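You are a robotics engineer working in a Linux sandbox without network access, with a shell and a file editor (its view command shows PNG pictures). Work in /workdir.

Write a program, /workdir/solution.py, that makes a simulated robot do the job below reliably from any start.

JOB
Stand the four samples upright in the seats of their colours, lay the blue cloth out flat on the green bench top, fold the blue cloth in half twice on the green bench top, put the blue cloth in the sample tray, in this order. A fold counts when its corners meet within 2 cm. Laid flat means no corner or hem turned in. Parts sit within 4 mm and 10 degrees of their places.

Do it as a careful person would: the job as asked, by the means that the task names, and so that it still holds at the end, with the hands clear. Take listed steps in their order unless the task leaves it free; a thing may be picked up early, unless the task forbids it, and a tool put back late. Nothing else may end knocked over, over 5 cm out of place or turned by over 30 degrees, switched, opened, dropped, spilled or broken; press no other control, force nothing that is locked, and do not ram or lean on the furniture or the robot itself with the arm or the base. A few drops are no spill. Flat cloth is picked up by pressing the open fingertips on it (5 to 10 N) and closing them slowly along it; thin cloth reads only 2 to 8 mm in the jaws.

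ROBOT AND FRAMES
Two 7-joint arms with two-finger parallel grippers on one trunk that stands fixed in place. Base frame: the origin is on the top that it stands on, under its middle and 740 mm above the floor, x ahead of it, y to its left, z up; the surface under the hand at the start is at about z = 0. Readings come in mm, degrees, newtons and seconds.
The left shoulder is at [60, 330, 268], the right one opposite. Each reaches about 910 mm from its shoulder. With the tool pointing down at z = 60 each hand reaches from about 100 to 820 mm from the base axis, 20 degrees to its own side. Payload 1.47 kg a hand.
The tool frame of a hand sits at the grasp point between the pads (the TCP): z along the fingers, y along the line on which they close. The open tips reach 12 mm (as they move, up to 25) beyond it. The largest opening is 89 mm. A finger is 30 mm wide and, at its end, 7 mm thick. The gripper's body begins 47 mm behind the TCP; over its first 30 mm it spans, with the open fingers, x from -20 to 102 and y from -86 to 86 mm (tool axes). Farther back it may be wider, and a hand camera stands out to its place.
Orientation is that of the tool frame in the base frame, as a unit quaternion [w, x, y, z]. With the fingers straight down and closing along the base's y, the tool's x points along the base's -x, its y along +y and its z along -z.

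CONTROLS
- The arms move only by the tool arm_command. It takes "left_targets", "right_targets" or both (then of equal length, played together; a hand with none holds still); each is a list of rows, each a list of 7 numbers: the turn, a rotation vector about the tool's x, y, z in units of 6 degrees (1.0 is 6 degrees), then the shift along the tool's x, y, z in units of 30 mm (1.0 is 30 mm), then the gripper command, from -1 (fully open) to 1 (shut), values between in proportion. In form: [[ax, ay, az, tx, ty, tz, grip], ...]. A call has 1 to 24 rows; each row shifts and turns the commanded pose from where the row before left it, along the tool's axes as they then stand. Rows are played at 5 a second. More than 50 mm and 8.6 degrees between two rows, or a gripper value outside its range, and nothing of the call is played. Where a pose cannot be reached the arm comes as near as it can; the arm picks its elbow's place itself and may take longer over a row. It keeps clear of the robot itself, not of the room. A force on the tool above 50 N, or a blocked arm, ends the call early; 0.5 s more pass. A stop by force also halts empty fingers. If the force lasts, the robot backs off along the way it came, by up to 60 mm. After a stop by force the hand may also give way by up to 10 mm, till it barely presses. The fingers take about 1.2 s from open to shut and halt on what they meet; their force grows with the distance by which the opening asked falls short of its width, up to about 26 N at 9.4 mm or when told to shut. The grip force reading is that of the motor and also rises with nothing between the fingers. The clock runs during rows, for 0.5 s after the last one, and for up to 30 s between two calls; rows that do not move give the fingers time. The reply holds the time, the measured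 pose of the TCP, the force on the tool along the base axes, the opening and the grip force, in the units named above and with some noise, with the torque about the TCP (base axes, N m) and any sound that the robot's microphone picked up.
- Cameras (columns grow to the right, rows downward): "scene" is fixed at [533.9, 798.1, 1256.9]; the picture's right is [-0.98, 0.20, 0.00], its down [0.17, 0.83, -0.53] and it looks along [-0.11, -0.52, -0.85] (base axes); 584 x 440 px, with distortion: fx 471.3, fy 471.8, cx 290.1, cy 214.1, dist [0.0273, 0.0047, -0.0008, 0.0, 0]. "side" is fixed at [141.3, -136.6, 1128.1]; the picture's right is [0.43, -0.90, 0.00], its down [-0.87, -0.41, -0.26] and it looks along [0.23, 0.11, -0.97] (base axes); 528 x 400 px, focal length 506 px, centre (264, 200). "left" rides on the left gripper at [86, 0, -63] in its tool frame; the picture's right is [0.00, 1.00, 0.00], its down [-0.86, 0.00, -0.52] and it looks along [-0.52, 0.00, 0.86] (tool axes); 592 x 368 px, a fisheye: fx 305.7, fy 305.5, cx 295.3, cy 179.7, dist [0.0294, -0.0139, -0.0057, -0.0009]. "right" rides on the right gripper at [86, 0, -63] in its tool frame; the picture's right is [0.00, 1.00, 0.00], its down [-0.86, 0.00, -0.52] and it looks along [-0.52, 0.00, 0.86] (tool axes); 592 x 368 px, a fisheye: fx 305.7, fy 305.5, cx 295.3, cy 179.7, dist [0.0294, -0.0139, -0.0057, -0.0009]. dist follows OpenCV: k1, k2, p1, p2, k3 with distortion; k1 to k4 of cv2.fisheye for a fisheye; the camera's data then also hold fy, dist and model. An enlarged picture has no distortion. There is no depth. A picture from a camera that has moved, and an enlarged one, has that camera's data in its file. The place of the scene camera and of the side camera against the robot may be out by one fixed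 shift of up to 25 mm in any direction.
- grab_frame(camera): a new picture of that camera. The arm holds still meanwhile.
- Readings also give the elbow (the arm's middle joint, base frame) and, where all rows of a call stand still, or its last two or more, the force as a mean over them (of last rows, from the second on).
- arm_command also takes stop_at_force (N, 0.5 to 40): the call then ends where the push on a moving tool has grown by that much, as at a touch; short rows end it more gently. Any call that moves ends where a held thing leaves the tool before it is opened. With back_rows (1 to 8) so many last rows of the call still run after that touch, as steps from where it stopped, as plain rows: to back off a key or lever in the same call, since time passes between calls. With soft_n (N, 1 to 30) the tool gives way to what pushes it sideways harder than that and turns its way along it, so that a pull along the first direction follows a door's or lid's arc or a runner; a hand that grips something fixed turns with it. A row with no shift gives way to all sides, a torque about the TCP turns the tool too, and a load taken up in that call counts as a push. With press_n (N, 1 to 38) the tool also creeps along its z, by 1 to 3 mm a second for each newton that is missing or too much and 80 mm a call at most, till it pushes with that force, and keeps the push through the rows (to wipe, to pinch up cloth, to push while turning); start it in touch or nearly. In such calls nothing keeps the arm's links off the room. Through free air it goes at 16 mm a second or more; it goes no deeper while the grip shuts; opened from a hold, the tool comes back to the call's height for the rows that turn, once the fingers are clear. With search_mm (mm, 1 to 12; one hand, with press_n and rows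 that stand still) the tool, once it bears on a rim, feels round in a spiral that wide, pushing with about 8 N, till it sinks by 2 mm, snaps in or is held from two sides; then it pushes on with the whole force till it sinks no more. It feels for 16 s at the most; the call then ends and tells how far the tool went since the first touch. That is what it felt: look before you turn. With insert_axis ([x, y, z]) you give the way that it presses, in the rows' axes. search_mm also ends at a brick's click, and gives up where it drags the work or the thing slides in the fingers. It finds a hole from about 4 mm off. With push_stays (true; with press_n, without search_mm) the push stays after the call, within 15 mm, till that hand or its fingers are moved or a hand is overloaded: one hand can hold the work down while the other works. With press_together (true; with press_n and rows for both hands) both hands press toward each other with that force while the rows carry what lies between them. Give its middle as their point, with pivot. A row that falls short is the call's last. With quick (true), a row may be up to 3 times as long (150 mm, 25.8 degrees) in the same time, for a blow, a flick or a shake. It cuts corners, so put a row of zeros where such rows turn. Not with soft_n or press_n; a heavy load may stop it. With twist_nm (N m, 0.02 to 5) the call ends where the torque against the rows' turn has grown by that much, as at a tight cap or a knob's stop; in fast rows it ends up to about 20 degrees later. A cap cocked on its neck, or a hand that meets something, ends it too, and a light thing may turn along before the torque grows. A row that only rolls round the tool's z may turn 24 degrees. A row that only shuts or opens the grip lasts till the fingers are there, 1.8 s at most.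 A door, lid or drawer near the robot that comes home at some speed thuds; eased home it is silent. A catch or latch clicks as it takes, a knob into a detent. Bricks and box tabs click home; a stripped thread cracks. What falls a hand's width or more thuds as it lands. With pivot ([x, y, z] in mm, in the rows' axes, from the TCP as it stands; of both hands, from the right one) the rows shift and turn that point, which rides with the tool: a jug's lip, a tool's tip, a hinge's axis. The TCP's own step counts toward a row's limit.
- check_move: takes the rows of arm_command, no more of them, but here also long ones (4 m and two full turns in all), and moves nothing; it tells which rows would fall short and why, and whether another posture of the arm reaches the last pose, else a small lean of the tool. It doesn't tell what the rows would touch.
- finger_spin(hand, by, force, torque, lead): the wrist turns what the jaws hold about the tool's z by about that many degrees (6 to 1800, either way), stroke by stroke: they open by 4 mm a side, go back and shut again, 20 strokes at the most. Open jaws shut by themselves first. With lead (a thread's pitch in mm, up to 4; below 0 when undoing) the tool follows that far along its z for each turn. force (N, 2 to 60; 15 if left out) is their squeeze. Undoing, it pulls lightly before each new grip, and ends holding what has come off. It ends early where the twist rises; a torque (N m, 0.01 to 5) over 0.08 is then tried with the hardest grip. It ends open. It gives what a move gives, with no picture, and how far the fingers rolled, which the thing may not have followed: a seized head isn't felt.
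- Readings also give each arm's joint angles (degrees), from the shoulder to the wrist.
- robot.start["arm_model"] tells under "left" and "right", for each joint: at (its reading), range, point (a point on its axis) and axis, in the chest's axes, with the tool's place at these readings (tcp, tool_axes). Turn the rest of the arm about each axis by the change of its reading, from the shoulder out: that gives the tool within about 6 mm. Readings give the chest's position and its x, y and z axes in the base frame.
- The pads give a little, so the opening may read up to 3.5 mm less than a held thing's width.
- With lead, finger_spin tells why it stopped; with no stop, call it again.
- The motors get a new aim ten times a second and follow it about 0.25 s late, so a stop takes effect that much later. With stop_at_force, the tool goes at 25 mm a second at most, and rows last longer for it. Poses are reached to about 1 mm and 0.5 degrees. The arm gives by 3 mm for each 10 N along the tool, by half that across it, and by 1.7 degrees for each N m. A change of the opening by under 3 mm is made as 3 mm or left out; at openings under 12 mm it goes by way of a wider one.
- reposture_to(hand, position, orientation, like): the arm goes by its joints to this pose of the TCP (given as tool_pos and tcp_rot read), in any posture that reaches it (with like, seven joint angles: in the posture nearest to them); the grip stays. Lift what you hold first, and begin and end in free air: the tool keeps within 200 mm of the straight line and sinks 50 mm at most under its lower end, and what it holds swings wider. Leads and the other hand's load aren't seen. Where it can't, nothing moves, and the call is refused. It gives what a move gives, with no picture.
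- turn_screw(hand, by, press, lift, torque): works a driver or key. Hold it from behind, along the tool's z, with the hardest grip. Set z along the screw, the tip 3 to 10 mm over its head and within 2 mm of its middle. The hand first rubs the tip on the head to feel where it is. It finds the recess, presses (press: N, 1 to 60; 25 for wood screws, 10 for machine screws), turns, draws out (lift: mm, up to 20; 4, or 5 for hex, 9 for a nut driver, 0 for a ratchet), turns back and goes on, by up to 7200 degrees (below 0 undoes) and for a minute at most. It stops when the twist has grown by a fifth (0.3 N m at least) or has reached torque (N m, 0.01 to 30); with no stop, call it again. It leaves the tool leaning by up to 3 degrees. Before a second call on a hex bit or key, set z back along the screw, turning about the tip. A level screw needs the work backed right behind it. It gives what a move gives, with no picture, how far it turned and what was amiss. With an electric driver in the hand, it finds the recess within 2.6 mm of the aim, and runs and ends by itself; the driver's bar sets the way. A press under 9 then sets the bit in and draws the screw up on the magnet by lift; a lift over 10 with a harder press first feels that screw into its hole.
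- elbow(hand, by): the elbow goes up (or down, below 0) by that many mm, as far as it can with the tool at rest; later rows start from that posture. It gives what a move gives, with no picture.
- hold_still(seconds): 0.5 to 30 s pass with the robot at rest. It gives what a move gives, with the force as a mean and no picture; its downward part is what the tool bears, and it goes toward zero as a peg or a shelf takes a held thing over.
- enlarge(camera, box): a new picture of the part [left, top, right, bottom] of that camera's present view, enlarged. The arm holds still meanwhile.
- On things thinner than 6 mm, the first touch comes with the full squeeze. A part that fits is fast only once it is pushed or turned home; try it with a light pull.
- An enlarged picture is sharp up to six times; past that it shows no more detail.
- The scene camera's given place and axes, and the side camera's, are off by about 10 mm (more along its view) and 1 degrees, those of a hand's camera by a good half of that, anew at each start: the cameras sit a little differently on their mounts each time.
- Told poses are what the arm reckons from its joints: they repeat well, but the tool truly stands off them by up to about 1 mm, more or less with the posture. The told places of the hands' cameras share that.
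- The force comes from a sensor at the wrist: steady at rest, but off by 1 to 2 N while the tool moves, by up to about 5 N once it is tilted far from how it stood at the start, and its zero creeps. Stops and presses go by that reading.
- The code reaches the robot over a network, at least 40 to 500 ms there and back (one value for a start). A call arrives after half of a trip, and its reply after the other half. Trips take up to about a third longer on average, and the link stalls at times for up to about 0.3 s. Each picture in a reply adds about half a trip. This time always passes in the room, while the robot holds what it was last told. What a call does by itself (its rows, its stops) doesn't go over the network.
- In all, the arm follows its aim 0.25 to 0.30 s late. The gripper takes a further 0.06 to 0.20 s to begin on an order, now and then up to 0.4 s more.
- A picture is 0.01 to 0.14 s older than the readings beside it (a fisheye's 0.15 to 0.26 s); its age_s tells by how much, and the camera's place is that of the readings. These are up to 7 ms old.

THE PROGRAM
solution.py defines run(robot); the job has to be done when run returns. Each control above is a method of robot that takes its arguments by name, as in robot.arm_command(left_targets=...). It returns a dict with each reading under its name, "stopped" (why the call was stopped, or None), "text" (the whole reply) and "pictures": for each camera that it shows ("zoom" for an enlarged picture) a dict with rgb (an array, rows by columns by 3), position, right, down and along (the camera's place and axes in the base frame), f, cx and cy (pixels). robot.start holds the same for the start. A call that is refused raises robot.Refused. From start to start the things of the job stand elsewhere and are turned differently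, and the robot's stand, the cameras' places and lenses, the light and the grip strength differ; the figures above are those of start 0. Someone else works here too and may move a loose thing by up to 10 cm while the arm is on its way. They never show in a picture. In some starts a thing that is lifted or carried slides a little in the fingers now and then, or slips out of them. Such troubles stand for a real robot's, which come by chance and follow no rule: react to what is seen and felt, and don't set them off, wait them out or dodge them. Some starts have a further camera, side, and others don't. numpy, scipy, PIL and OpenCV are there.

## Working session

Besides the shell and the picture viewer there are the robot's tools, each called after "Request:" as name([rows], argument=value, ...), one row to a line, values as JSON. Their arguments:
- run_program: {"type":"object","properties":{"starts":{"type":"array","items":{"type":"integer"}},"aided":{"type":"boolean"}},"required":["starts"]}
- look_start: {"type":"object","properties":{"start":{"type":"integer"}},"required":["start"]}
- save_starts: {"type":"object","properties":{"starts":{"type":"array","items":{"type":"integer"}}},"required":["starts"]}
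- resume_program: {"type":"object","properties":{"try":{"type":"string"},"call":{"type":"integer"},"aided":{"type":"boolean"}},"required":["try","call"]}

Start 0 reads:
t: 0.0
left_tool_pos: [429.1, 318.1, 278.8]
left_tcp_rot: [0.001, -0.001, 1.0, 0.0]
left_wrist_force: [0.0, 0.0, 0.0]
left_ft_torque: [0.0, 0.0, 0.0]
left_opening: 88.8
left_grasp_force: 0.0
left_joint angles: [53.3, -30.1, -42.2, 128.7, -20.4, 75.4, -159.4]
left_elbow: [20.1, 442.0, 541.0]
right_tool_pos: [486.8, -90.1, 258.9]
right_tcp_rot: [0.0, 0.0, 1.0, 0.0]
right_wrist_force: [0.0, 0.0, 0.0]
right_ft_torque: [0.0, 0.0, 0.0]
right_opening: 88.8
right_grasp_force: 0.1
right_joint angles: [15.5, 2.9, 14.2, 108.6, -0.7, 68.7, -150.1]
right_elbow: [120.1, -300.1, 558.1]
chest position: [-0.0, -0.1, 268.0]
chest axes: [[1.0, 0.0, 0.0], [0.0, 1.0, 0.0], [0.0, 0.0, 1.0]]
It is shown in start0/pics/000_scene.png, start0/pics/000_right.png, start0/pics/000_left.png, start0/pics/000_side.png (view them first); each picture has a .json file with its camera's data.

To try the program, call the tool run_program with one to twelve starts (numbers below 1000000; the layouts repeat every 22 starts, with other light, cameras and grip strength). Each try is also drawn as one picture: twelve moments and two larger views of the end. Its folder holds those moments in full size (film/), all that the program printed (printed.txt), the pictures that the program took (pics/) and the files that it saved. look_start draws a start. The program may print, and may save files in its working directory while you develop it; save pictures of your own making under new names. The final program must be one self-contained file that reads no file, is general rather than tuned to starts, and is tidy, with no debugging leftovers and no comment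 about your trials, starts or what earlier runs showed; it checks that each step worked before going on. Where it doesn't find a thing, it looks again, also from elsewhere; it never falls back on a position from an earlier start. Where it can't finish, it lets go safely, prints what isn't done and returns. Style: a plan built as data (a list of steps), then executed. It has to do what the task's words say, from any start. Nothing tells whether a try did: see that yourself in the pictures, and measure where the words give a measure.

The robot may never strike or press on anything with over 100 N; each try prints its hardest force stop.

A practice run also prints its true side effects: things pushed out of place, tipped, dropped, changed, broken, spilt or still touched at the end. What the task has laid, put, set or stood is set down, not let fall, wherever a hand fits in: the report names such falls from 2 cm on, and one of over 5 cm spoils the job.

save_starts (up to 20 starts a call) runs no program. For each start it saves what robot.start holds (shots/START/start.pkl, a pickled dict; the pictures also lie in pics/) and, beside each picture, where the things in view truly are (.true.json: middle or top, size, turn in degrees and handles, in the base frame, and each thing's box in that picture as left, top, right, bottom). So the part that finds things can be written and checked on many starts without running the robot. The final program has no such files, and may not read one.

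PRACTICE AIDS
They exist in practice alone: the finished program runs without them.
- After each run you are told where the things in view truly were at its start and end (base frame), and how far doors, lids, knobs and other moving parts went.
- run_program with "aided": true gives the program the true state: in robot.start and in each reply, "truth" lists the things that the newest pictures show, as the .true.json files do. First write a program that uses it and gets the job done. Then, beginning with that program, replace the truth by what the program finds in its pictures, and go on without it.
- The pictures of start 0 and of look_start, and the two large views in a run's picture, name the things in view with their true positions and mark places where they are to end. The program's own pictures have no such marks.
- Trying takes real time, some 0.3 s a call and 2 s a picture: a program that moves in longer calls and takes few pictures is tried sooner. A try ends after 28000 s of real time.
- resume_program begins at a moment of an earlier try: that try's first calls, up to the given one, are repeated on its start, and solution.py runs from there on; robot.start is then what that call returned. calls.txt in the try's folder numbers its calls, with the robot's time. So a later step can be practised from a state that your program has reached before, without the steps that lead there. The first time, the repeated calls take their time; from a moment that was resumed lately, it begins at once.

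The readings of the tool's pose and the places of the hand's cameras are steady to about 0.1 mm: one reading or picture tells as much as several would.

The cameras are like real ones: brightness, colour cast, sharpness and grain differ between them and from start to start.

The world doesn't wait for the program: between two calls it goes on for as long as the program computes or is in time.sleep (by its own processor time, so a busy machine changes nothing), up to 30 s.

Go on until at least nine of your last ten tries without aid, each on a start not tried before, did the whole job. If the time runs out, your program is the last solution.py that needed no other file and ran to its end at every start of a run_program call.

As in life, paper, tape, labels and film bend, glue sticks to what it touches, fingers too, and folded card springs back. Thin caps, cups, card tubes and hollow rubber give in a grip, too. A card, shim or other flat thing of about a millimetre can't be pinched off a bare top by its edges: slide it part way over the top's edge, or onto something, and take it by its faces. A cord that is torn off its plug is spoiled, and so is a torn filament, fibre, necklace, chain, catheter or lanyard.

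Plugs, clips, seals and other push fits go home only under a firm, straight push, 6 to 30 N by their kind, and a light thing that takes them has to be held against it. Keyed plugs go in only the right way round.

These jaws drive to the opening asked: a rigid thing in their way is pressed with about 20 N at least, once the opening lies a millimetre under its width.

```bash
cd /workdir; ls -laR . | head -50; nproc; free -g; python3 -c "import sys,cv2,numpy,scipy;print(sys.version,cv2.__version__,numpy.__version__,scipy.__version__)"; for f in start0/pics/*.json; do echo $f; cat $f; echo; done
```

```text
.:
total 16
drwxr-xr-x  4 agent agent 4096 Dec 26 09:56 .
drwxr-xr-x 22 root  root  4096 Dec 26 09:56 ..
drwxr-xr-x  2 agent agent 4096 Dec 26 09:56 pics
drwxr-xr-x  3 agent agent 4096 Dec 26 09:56 start0

./pics:
total 8
drwxr-xr-x 2 agent agent 4096 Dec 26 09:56 .
drwxr-xr-x 4 agent agent 4096 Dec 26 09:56 ..

./start0:
total 12
drwxr-xr-x 3 agent agent 4096 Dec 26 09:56 .
drwxr-xr-x 4 agent agent 4096 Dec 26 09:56 ..
drwxr-xr-x 2 agent agent 4096 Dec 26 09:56 pics

./start0/pics:
total 1168
drwxr-xr-x 2 agent agent   4096 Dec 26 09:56 .
drwxr-xr-x 3 agent agent   4096 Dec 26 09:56 ..
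-rw-r--r-- 1 agent agent    270 Jan  1  1970 000_left.json
-rw-r--r-- 1 agent agent 243783 Jan  1  1970 000_left.png
-rw-r--r-- 1 agent agent    270 Jan  1  1970 000_right.json
-rw-r--r-- 1 agent agent 263112 Jan  1  1970 000_right.png
-rw-r--r-- 1 agent agent    269 Jan  1  1970 000_scene.json
-rw-r--r-- 1 agent agent 381285 Jan  1  1970 000_scene.png
-rw-r--r-- 1 agent agent    197 Jan  1  1970 000_side.json
-rw-r--r-- 1 agent agent 271335 Jan  1  1970 000_side.png
2
               total        used        free      shared  buff/cache   available
Mem:               3           0           3           0           0           3
Swap:              0           0           0
3.13.15 (main, Aug  5 2026, 12:25:43) [GCC 15.3.0] 4.12.0 2.3.5 1.16.1
start0/pics/000_left.json
{"position": [342.8, 317.8, 340.8], "right": [0.0003, 1.0, 0.0006], "down": [0.8547, -0.0005, 0.5192], "along": [0.5192, 0.0003, -0.8547], "f": 305.7, "cx": 295.3, "cy": 179.7, "fy": 305.5, "dist": [0.0294, -0.0139, -0.0057, -0.0009], "model": "fisheye", "age_s": 0.171}
start0/pics/000_right.json
{"position": [401.5, -90.2, 322.2], "right": [0.0011, 1.0, 0.0008], "down": [0.8556, -0.0014, 0.5178], "along": [0.5178, 0.0001, -0.8556], "f": 305.7, "cx": 295.3, "cy": 179.7, "fy": 305.5, "dist": [0.0294, -0.0139, -0.0057, -0.0009], "model": "fisheye", "age_s": 0.211}
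start0/pics/000_scene.json
{"position": [533.9, 798.1, 1256.9], "right": [-0.979, 0.2039, 0.0], "down": [0.1731, 0.8313, -0.5281], "along": [-0.1077, -0.517, -0.8492], "f": 471.3, "cx": 290.1, "cy": 214.1, "fy": 471.8, "dist": [0.0273, 0.0047, -0.0008, 0.0, 0], "model": "radial", "age_s": 0.098}
start0/pics/000_side.json
{"position": [141.3, -136.6, 1128.1], "right": [0.4289, -0.9033, 0.0], "down": [-0.8723, -0.4142, -0.2598], "along": [0.2347, 0.1114, -0.9657], "f": 506.0, "cx": 264.0, "cy": 200.0, "age_s": 0.107}
```

View /workdir/start0/pics/000_scene.png

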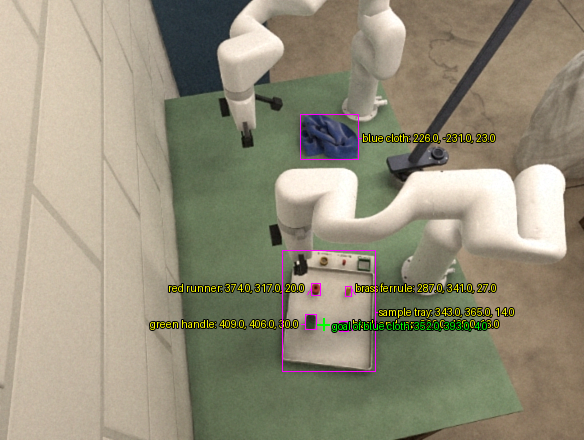

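View /workdir/start0/pics/000_side.png

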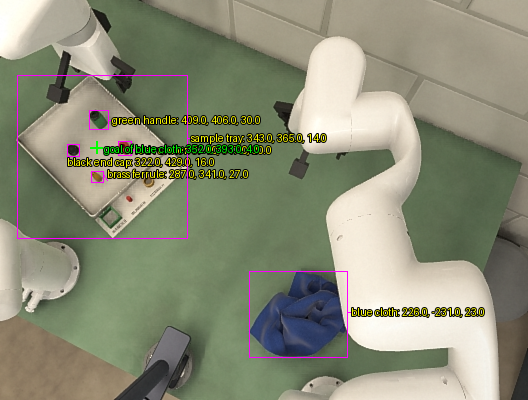

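View /workdir/start0/pics/000_left.png

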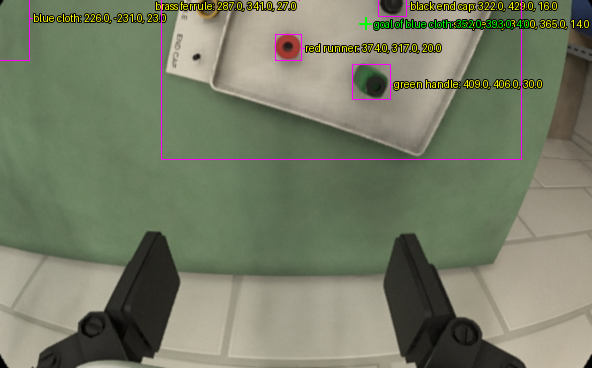

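View /workdir/start0/pics/000_right.png

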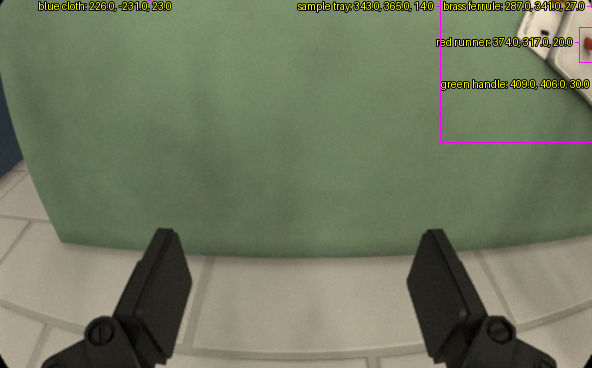

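Request:
save_starts(starts=[0,1,2,3,4,5,6,7,8,9,10,11,12,13,14,15,16,17,18,19])

```text
shots/0: start.pkl, pics/000_scene.true.json, pics/000_right.true.json, pics/000_left.true.json, pics/000_side.true.json
shots/1: start.pkl, pics/000_scene.true.json, pics/000_right.true.json, pics/000_left.true.json, pics/000_side.true.json
shots/2: start.pkl, pics/000_scene.true.json, pics/000_right.true.json, pics/000_left.true.json, pics/000_side.true.json
shots/3: start.pkl, pics/000_scene.true.json, pics/000_right.true.json, pics/000_left.true.json, pics/000_side.true.json
shots/4: start.pkl, pics/000_scene.true.json, pics/000_right.true.json, pics/000_left.true.json, pics/000_side.true.json
shots/5: start.pkl, pics/000_scene.true.json, pics/000_right.true.json, pics/000_left.true.json, pics/000_side.true.json
shots/6: start.pkl, pics/000_scene.true.json, pics/000_right.true.json, pics/000_left.true.json, pics/000_side.true.json
shots/7: start.pkl, pics/000_scene.true.json, pics/000_right.true.json, pics/000_left.true.json, pics/000_side.true.json
shots/8: start.pkl, pics/000_scene.true.json, pics/000_right.true.json, pics/000_left.true.json, pics/000_side.true.json
shots/9: start.pkl, pics/000_scene.true.json, pics/000_right.true.json, pics/000_left.true.json, pics/000_side.true.json
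shots/10: start.pkl, pics/000_scene.true.json, pics/000_right.true.json, pics/000_left.true.json, pics/000_side.true.json
shots/11: start.pkl, pics/000_scene.true.json, pics/000_right.true.json, pics/000_left.true.json, pics/000_side.true.json
shots/12: start.pkl, pics/000_scene.true.json, pics/000_right.true.json, pics/000_left.true.json, pics/000_side.true.json
shots/13: start.pkl, pics/000_scene.true.json, pics/000_right.true.json, pics/000_left.true.json, pics/000_side.true.json
shots/14: start.pkl, pics/000_scene.true.json, pics/000_right.true.json, pics/000_left.true.json, pics/000_side.true.json
shots/15: start.pkl, pics/000_scene.true.json, pics/000_right.true.json, pics/000_left.true.json, pics/000_side.true.json
shots/16: start.pkl, pics/000_scene.true.json, pics/000_right.true.json, pics/000_left.true.json, pics/000_side.true.json
shots/17: start.pkl, pics/000_scene.true.json, pics/000_right.true.json, pics/000_left.true.json, pics/000_side.true.json
shots/18: start.pkl, pics/000_scene.true.json, pics/000_right.true.json, pics/000_left.true.json, pics/000_side.true.json
shots/19: start.pkl, pics/000_scene.true.json, pics/000_right.true.json, pics/000_left.true.json, pics/000_side.true.json
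```

Request:
look_start(start=1)

```text
t: 0.0
left_tool_pos: [68.1, 730.3, 349.9]
left_tcp_rot: [0.0, 0.0, 1.0, 0.0]
left_wrist_force: [0.0, 0.0, 0.0]
left_ft_torque: [0.0, 0.0, 0.0]
left_opening: 88.8
left_grasp_force: 0.1
left_joint angles: [-86.4, -15.0, -2.0, 112.5, -0.5, 82.5, 91.7]
left_elbow: [57.1, 305.1, 565.1]
right_tool_pos: [389.7, 34.7, 340.7]
right_tcp_rot: [0.001, 0.0, 1.0, -0.001]
right_wrist_force: [0.0, 0.0, 0.0]
right_ft_torque: [0.0, 0.0, 0.0]
right_opening: 88.8
right_grasp_force: 0.2
right_joint angles: [53.2, 2.6, -5.4, 95.4, 0.1, 82.0, -132.2]
right_elbow: [103.1, -281.1, 558.1]
chest position: [-0.0, -0.1, 268.0]
chest axes: [[1.0, 0.0, 0.0], [0.0, 1.0, 0.0], [0.0, 0.0, 1.0]]
pictures: runs/002_start1/pics/000_scene.png, runs/002_start1/pics/000_right.png, runs/002_start1/pics/000_left.png, runs/002_start1/pics/000_side.png
```

Request:
save_starts(starts=[20,21,22,23,24,25,26,27,28,29,30,31,32,33,34,35,36,37,38,39])

```text
shots/20: start.pkl, pics/000_scene.true.json, pics/000_right.true.json, pics/000_left.true.json, pics/000_side.true.json
shots/21: start.pkl, pics/000_scene.true.json, pics/000_right.true.json, pics/000_left.true.json, pics/000_side.true.json
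shots/22: start.pkl, pics/000_scene.true.json, pics/000_right.true.json, pics/000_left.true.json, pics/000_side.true.json
shots/23: start.pkl, pics/000_scene.true.json, pics/000_right.true.json, pics/000_left.true.json, pics/000_side.true.json
shots/24: start.pkl, pics/000_scene.true.json, pics/000_right.true.json, pics/000_left.true.json, pics/000_side.true.json
shots/25: start.pkl, pics/000_scene.true.json, pics/000_right.true.json, pics/000_left.true.json, pics/000_side.true.json
shots/26: start.pkl, pics/000_scene.true.json, pics/000_right.true.json, pics/000_left.true.json, pics/000_side.true.json
shots/27: start.pkl, pics/000_scene.true.json, pics/000_right.true.json, pics/000_left.true.json, pics/000_side.true.json
shots/28: start.pkl, pics/000_scene.true.json, pics/000_right.true.json, pics/000_left.true.json, pics/000_side.true.json
shots/29: start.pkl, pics/000_scene.true.json, pics/000_right.true.json, pics/000_left.true.json, pics/000_side.true.json
shots/30: start.pkl, pics/000_scene.true.json, pics/000_right.true.json, pics/000_left.true.json, pics/000_side.true.json
shots/31: start.pkl, pics/000_scene.true.json, pics/000_right.true.json, pics/000_left.true.json, pics/000_side.true.json
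shots/32: start.pkl, pics/000_scene.true.json, pics/000_right.true.json, pics/000_left.true.json, pics/000_side.true.json
shots/33: start.pkl, pics/000_scene.true.json, pics/000_right.true.json, pics/000_left.true.json, pics/000_side.true.json
shots/34: start.pkl, pics/000_scene.true.json, pics/000_right.true.json, pics/000_left.true.json, pics/000_side.true.json
shots/35: start.pkl, pics/000_scene.true.json, pics/000_right.true.json, pics/000_left.true.json, pics/000_side.true.json
shots/36: start.pkl, pics/000_scene.true.json, pics/000_right.true.json, pics/000_left.true.json, pics/000_side.true.json
shots/37: start.pkl, pics/000_scene.true.json, pics/000_right.true.json, pics/000_left.true.json, pics/000_side.true.json
shots/38: start.pkl, pics/000_scene.true.json, pics/000_right.true.json, pics/000_left.true.json, pics/000_side.true.json
shots/39: start.pkl, pics/000_scene.true.json, pics/000_right.true.json, pics/000_left.true.json, pics/000_side.true.json
```

```bash
cd /workdir; cat shots/0/pics/000_scene.true.json; echo; python3 - <<'E'
import pickle
s=pickle.load(open('shots/0/start.pkl','rb'))
for k,v in s.items():
    if k=='pictures':
        for c,p in v.items(): print(c,{a:(b.shape if hasattr(b,'shape') and a=='rgb' else b) for a,b in p.items()})
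    else: print(k,repr(v))
E
```

```text
{"time_s": 0.0, "things": [{"name": "green handle", "centre": [409.0, 406.0, 30.0], "size": [28.0, 28.0, 52.0], "yaw": -18.0, "tilt": 0, "foot_top_z": [4.0, 56.0], "box": [305, 314, 316, 329]}, {"name": "red runner", "centre": [374.0, 317.0, 20.0], "size": [26.0, 26.0, 32.0], "yaw": -18.0, "tilt": 0, "foot_top_z": [4.0, 36.0], "box": [311, 283, 320, 295]}, {"name": "brass ferrule", "centre": [287.0, 341.0, 27.0], "size": [16.0, 16.0, 46.0], "yaw": -18.0, "tilt": 0, "foot_top_z": [4.0, 50.0], "box": [345, 286, 351, 296]}, {"name": "black end cap", "centre": [322.0, 429.0, 16.0], "size": [26.0, 26.0, 23.0], "yaw": -18.0, "tilt": 0, "foot_top_z": [4.0, 27.0], "box": [339, 321, 348, 331]}, {"name": "blue cloth", "centre": [226.0, -231.0, 23.0], "corners": [[128.0, -118.0, 2.0], [126.0, -229.0, 28.0], [262.0, -337.0, 14.0], [291.0, -158.0, 5.0]], "top_z": 68.0, "own_corners": [[221.0, -230.0, 1.0], [271.0, -331.0, 24.0], [280.0, -272.0, 63.0], [128.0, -118.0, 2.0]], "lies_open": 0.22, "box": [300, 114, 358, 159]}, {"name": "green bench top", "top": [345.0, 95.0, 0.0], "size": [1240.0, 790.0], "yaw": -90.0}, {"name": "sample tray", "top": [352.0, 393.0, 4.0], "size": [226.0, 266.0], "yaw": -18.0}, {"name": "sample tray", "centre": [343.0, 365.0, 14.0], "size": [232.0, 332.0, 27.0], "yaw": -18.0, "tilt": 0, "foot_top_z": [0.0, 27.0], "box": [282, 250, 375, 371]}]}
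stopped None
text 't: 0.0\nleft_tool_pos: [429.1, 318.1, 278.8]\nleft_tcp_rot: [0.001, -0.001, 1.0, 0.0]\nleft_wrist_force: [0.0, 0.0, 0.0]\nleft_ft_torque: [0.0, 0.0, 0.0]\nleft_opening: 88.8\nleft_grasp_force: 0.0\nleft_joint angles: [53.3, -30.1, -42.2, 128.7, -20.4, 75.4, -159.4]\nleft_elbow: [20.1, 442.0, 541.0]\nright_tool_pos: [486.8, -90.1, 258.9]\nright_tcp_rot: [0.0, 0.0, 1.0, 0.0]\nright_wrist_force: [0.0, 0.0, 0.0]\nright_ft_torque: [0.0, 0.0, 0.0]\nright_opening: 88.8\nright_grasp_force: 0.1\nright_joint angles: [15.5, 2.9, 14.2, 108.6, -0.7, 68.7, -150.1]\nright_elbow: [120.1, -300.1, 558.1]\nchest position: [-0.0, -0.1, 268.0]\nchest axes: [[1.0, 0.0, 0.0], [0.0, 1.0, 0.0], [0.0, 0.0, 1.0]]'
t 0.0
left_tool_pos [429.1, 318.1, 278.8]
left_tcp_rot [0.001, -0.001, 1.0, 0.0]
left_wrist_force [0.0, 0.0, 0.0]
left_ft_torque [0.0, 0.0, 0.0]
left_opening 88.8
left_grasp_force 0.0
left_joint angles [53.3, -30.1, -42.2, 128.7, -20.4, 75.4, -159.4]
left_elbow [20.1, 442.0, 541.0]
right_tool_pos [486.8, -90.1, 258.9]
right_tcp_rot [0.0, 0.0, 1.0, 0.0]
right_wrist_force [0.0, 0.0, 0.0]
right_ft_torque [0.0, 0.0, 0.0]
right_opening 88.8
right_grasp_force 0.1
right_joint angles [15.5, 2.9, 14.2, 108.6, -0.7, 68.7, -150.1]
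right_elbow [120.1, -300.1, 558.1]
chest position [-0.0, -0.1, 268.0]
chest axes [[1.0, 0.0, 0.0], [0.0, 1.0, 0.0], [0.0, 0.0, 1.0]]
scene {'position': array([ 533.9,  798.1, 1256.9]), 'right': array([-0.979 ,  0.2039,  0.    ]), 'down': array([ 0.1731,  0.8313, -0.5281]), 'along': array([-0.1077, -0.517 , -0.8492]), 'f': 471.3, 'cx': 290.1, 'cy': 214.1, 'fy': 471.8, 'dist': array([ 0.0273,  0.0047, -0.0008,  0.    ,  0.    ]), 'model': 'radial', 'age_s': 0.098, 'rgb': (440, 584, 3)}
right {'position': array([401.5, -90.2, 322.2]), 'right': array([1.1e-03, 1.0e+00, 8.0e-04]), 'down': array([ 0.8556, -0.0014,  0.5178]), 'along': array([ 5.178e-01,  1.000e-04, -8.556e-01]), 'f': 305.7, 'cx': 295.3, 'cy': 179.7, 'fy': 305.5, 'dist': array([ 0.0294, -0.0139, -0.0057, -0.0009]), 'model': 'fisheye', 'age_s': 0.211, 'rgb': (368, 592, 3)}
left {'position': array([342.8, 317.8, 340.8]), 'right': array([3.e-04, 1.e+00, 6.e-04]), 'down': array([ 8.547e-01, -5.000e-04,  5.192e-01]), 'along': array([ 5.192e-01,  3.000e-04, -8.547e-01]), 'f': 305.7, 'cx': 295.3, 'cy': 179.7, 'fy': 305.5, 'dist': array([ 0.0294, -0.0139, -0.0057, -0.0009]), 'model': 'fisheye', 'age_s': 0.171, 'rgb': (368, 592, 3)}
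side {'position': array([ 141.3, -136.6, 1128.1]), 'right': array([ 0.4289, -0.9033,  0.    ]), 'down': array([-0.8723, -0.4142, -0.2598]), 'along': array([ 0.2347,  0.1114, -0.9657]), 'f': 506.0, 'cx': 264.0, 'cy': 200.0, 'age_s': 0.107, 'rgb': (400, 528, 3)}
arm_model {'left': {'at': [53.29, -30.12, -42.18, 128.7, -20.38, 75.4, -159.42], 'range': [[-175.0, 175.0], [-116.0, 118.0], [-175.0, 175.0], [-3.0, 181.0], [-175.0, 175.0], [-95.0, 178.0], [-175.0, 175.0]], 'point': [[60.0, 330.0, 0.0], [60.0, 330.0, 0.0], [-27.9, 447.9, 253.5], [20.5, 442.0, 273.0], [357.5, 344.7, 257.5], [357.5, 344.7, 257.5], [428.9, 318.0, 160.6]], 'axis': [[0.0, 0.0, -1.0], [0.8016, 0.5978, 0.0], [0.3, -0.4022, -0.865], [0.2468, 0.9086, -0.3369], [-0.9067, 0.3392, 0.2506], [0.3504, 0.9366, 0.0001], [-0.0015, 0.0004, 1.0]], 'slides': [False, False, False, False, False, False, False], 'tcp': [429.1, 317.9, 10.8], 'tool_axes': [[-1.0, -0.0011, -0.0015], [-0.0011, 1.0, -0.0004], [0.0015, -0.0004, -1.0]]}, 'right': {'at': [15.45, 2.85, 14.18, 108.58, -0.74, 68.69, -150.13], 'range': [[-175.0, 175.0], [-116.0, 118.0], [-175.0, 175.0], [-3.0, 181.0], [-175.0, 175.0], [-95.0, 178.0], [-175.0, 175.0]], 'point': [[60.0, -330.0, 0.0], [60.0, -330.0, 0.0], [74.1, -326.1, 292.7], [119.6, -300.2, 290.1], [421.2, -128.1, 237.6], [421.2, -128.1, 237.6], [487.0, -90.2, 140.6]], 'axis': [[0.0, 0.0, 1.0], [-0.2664, 0.9639, 0.0], [0.048, 0.0133, 0.9988], [-0.494, 0.8694, 0.0122], [0.8076, 0.464, -0.364], [-0.4981, 0.8671, 0.0002], [-0.0006, -0.0001, -1.0]], 'slides': [False, False, False, False, False, False, False], 'tcp': [486.9, -90.2, -9.2], 'tool_axes': [[-1.0, -0.0002, 0.0006], [-0.0002, 1.0, -0.0001], [-0.0006, -0.0001, -1.0]]}}
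```

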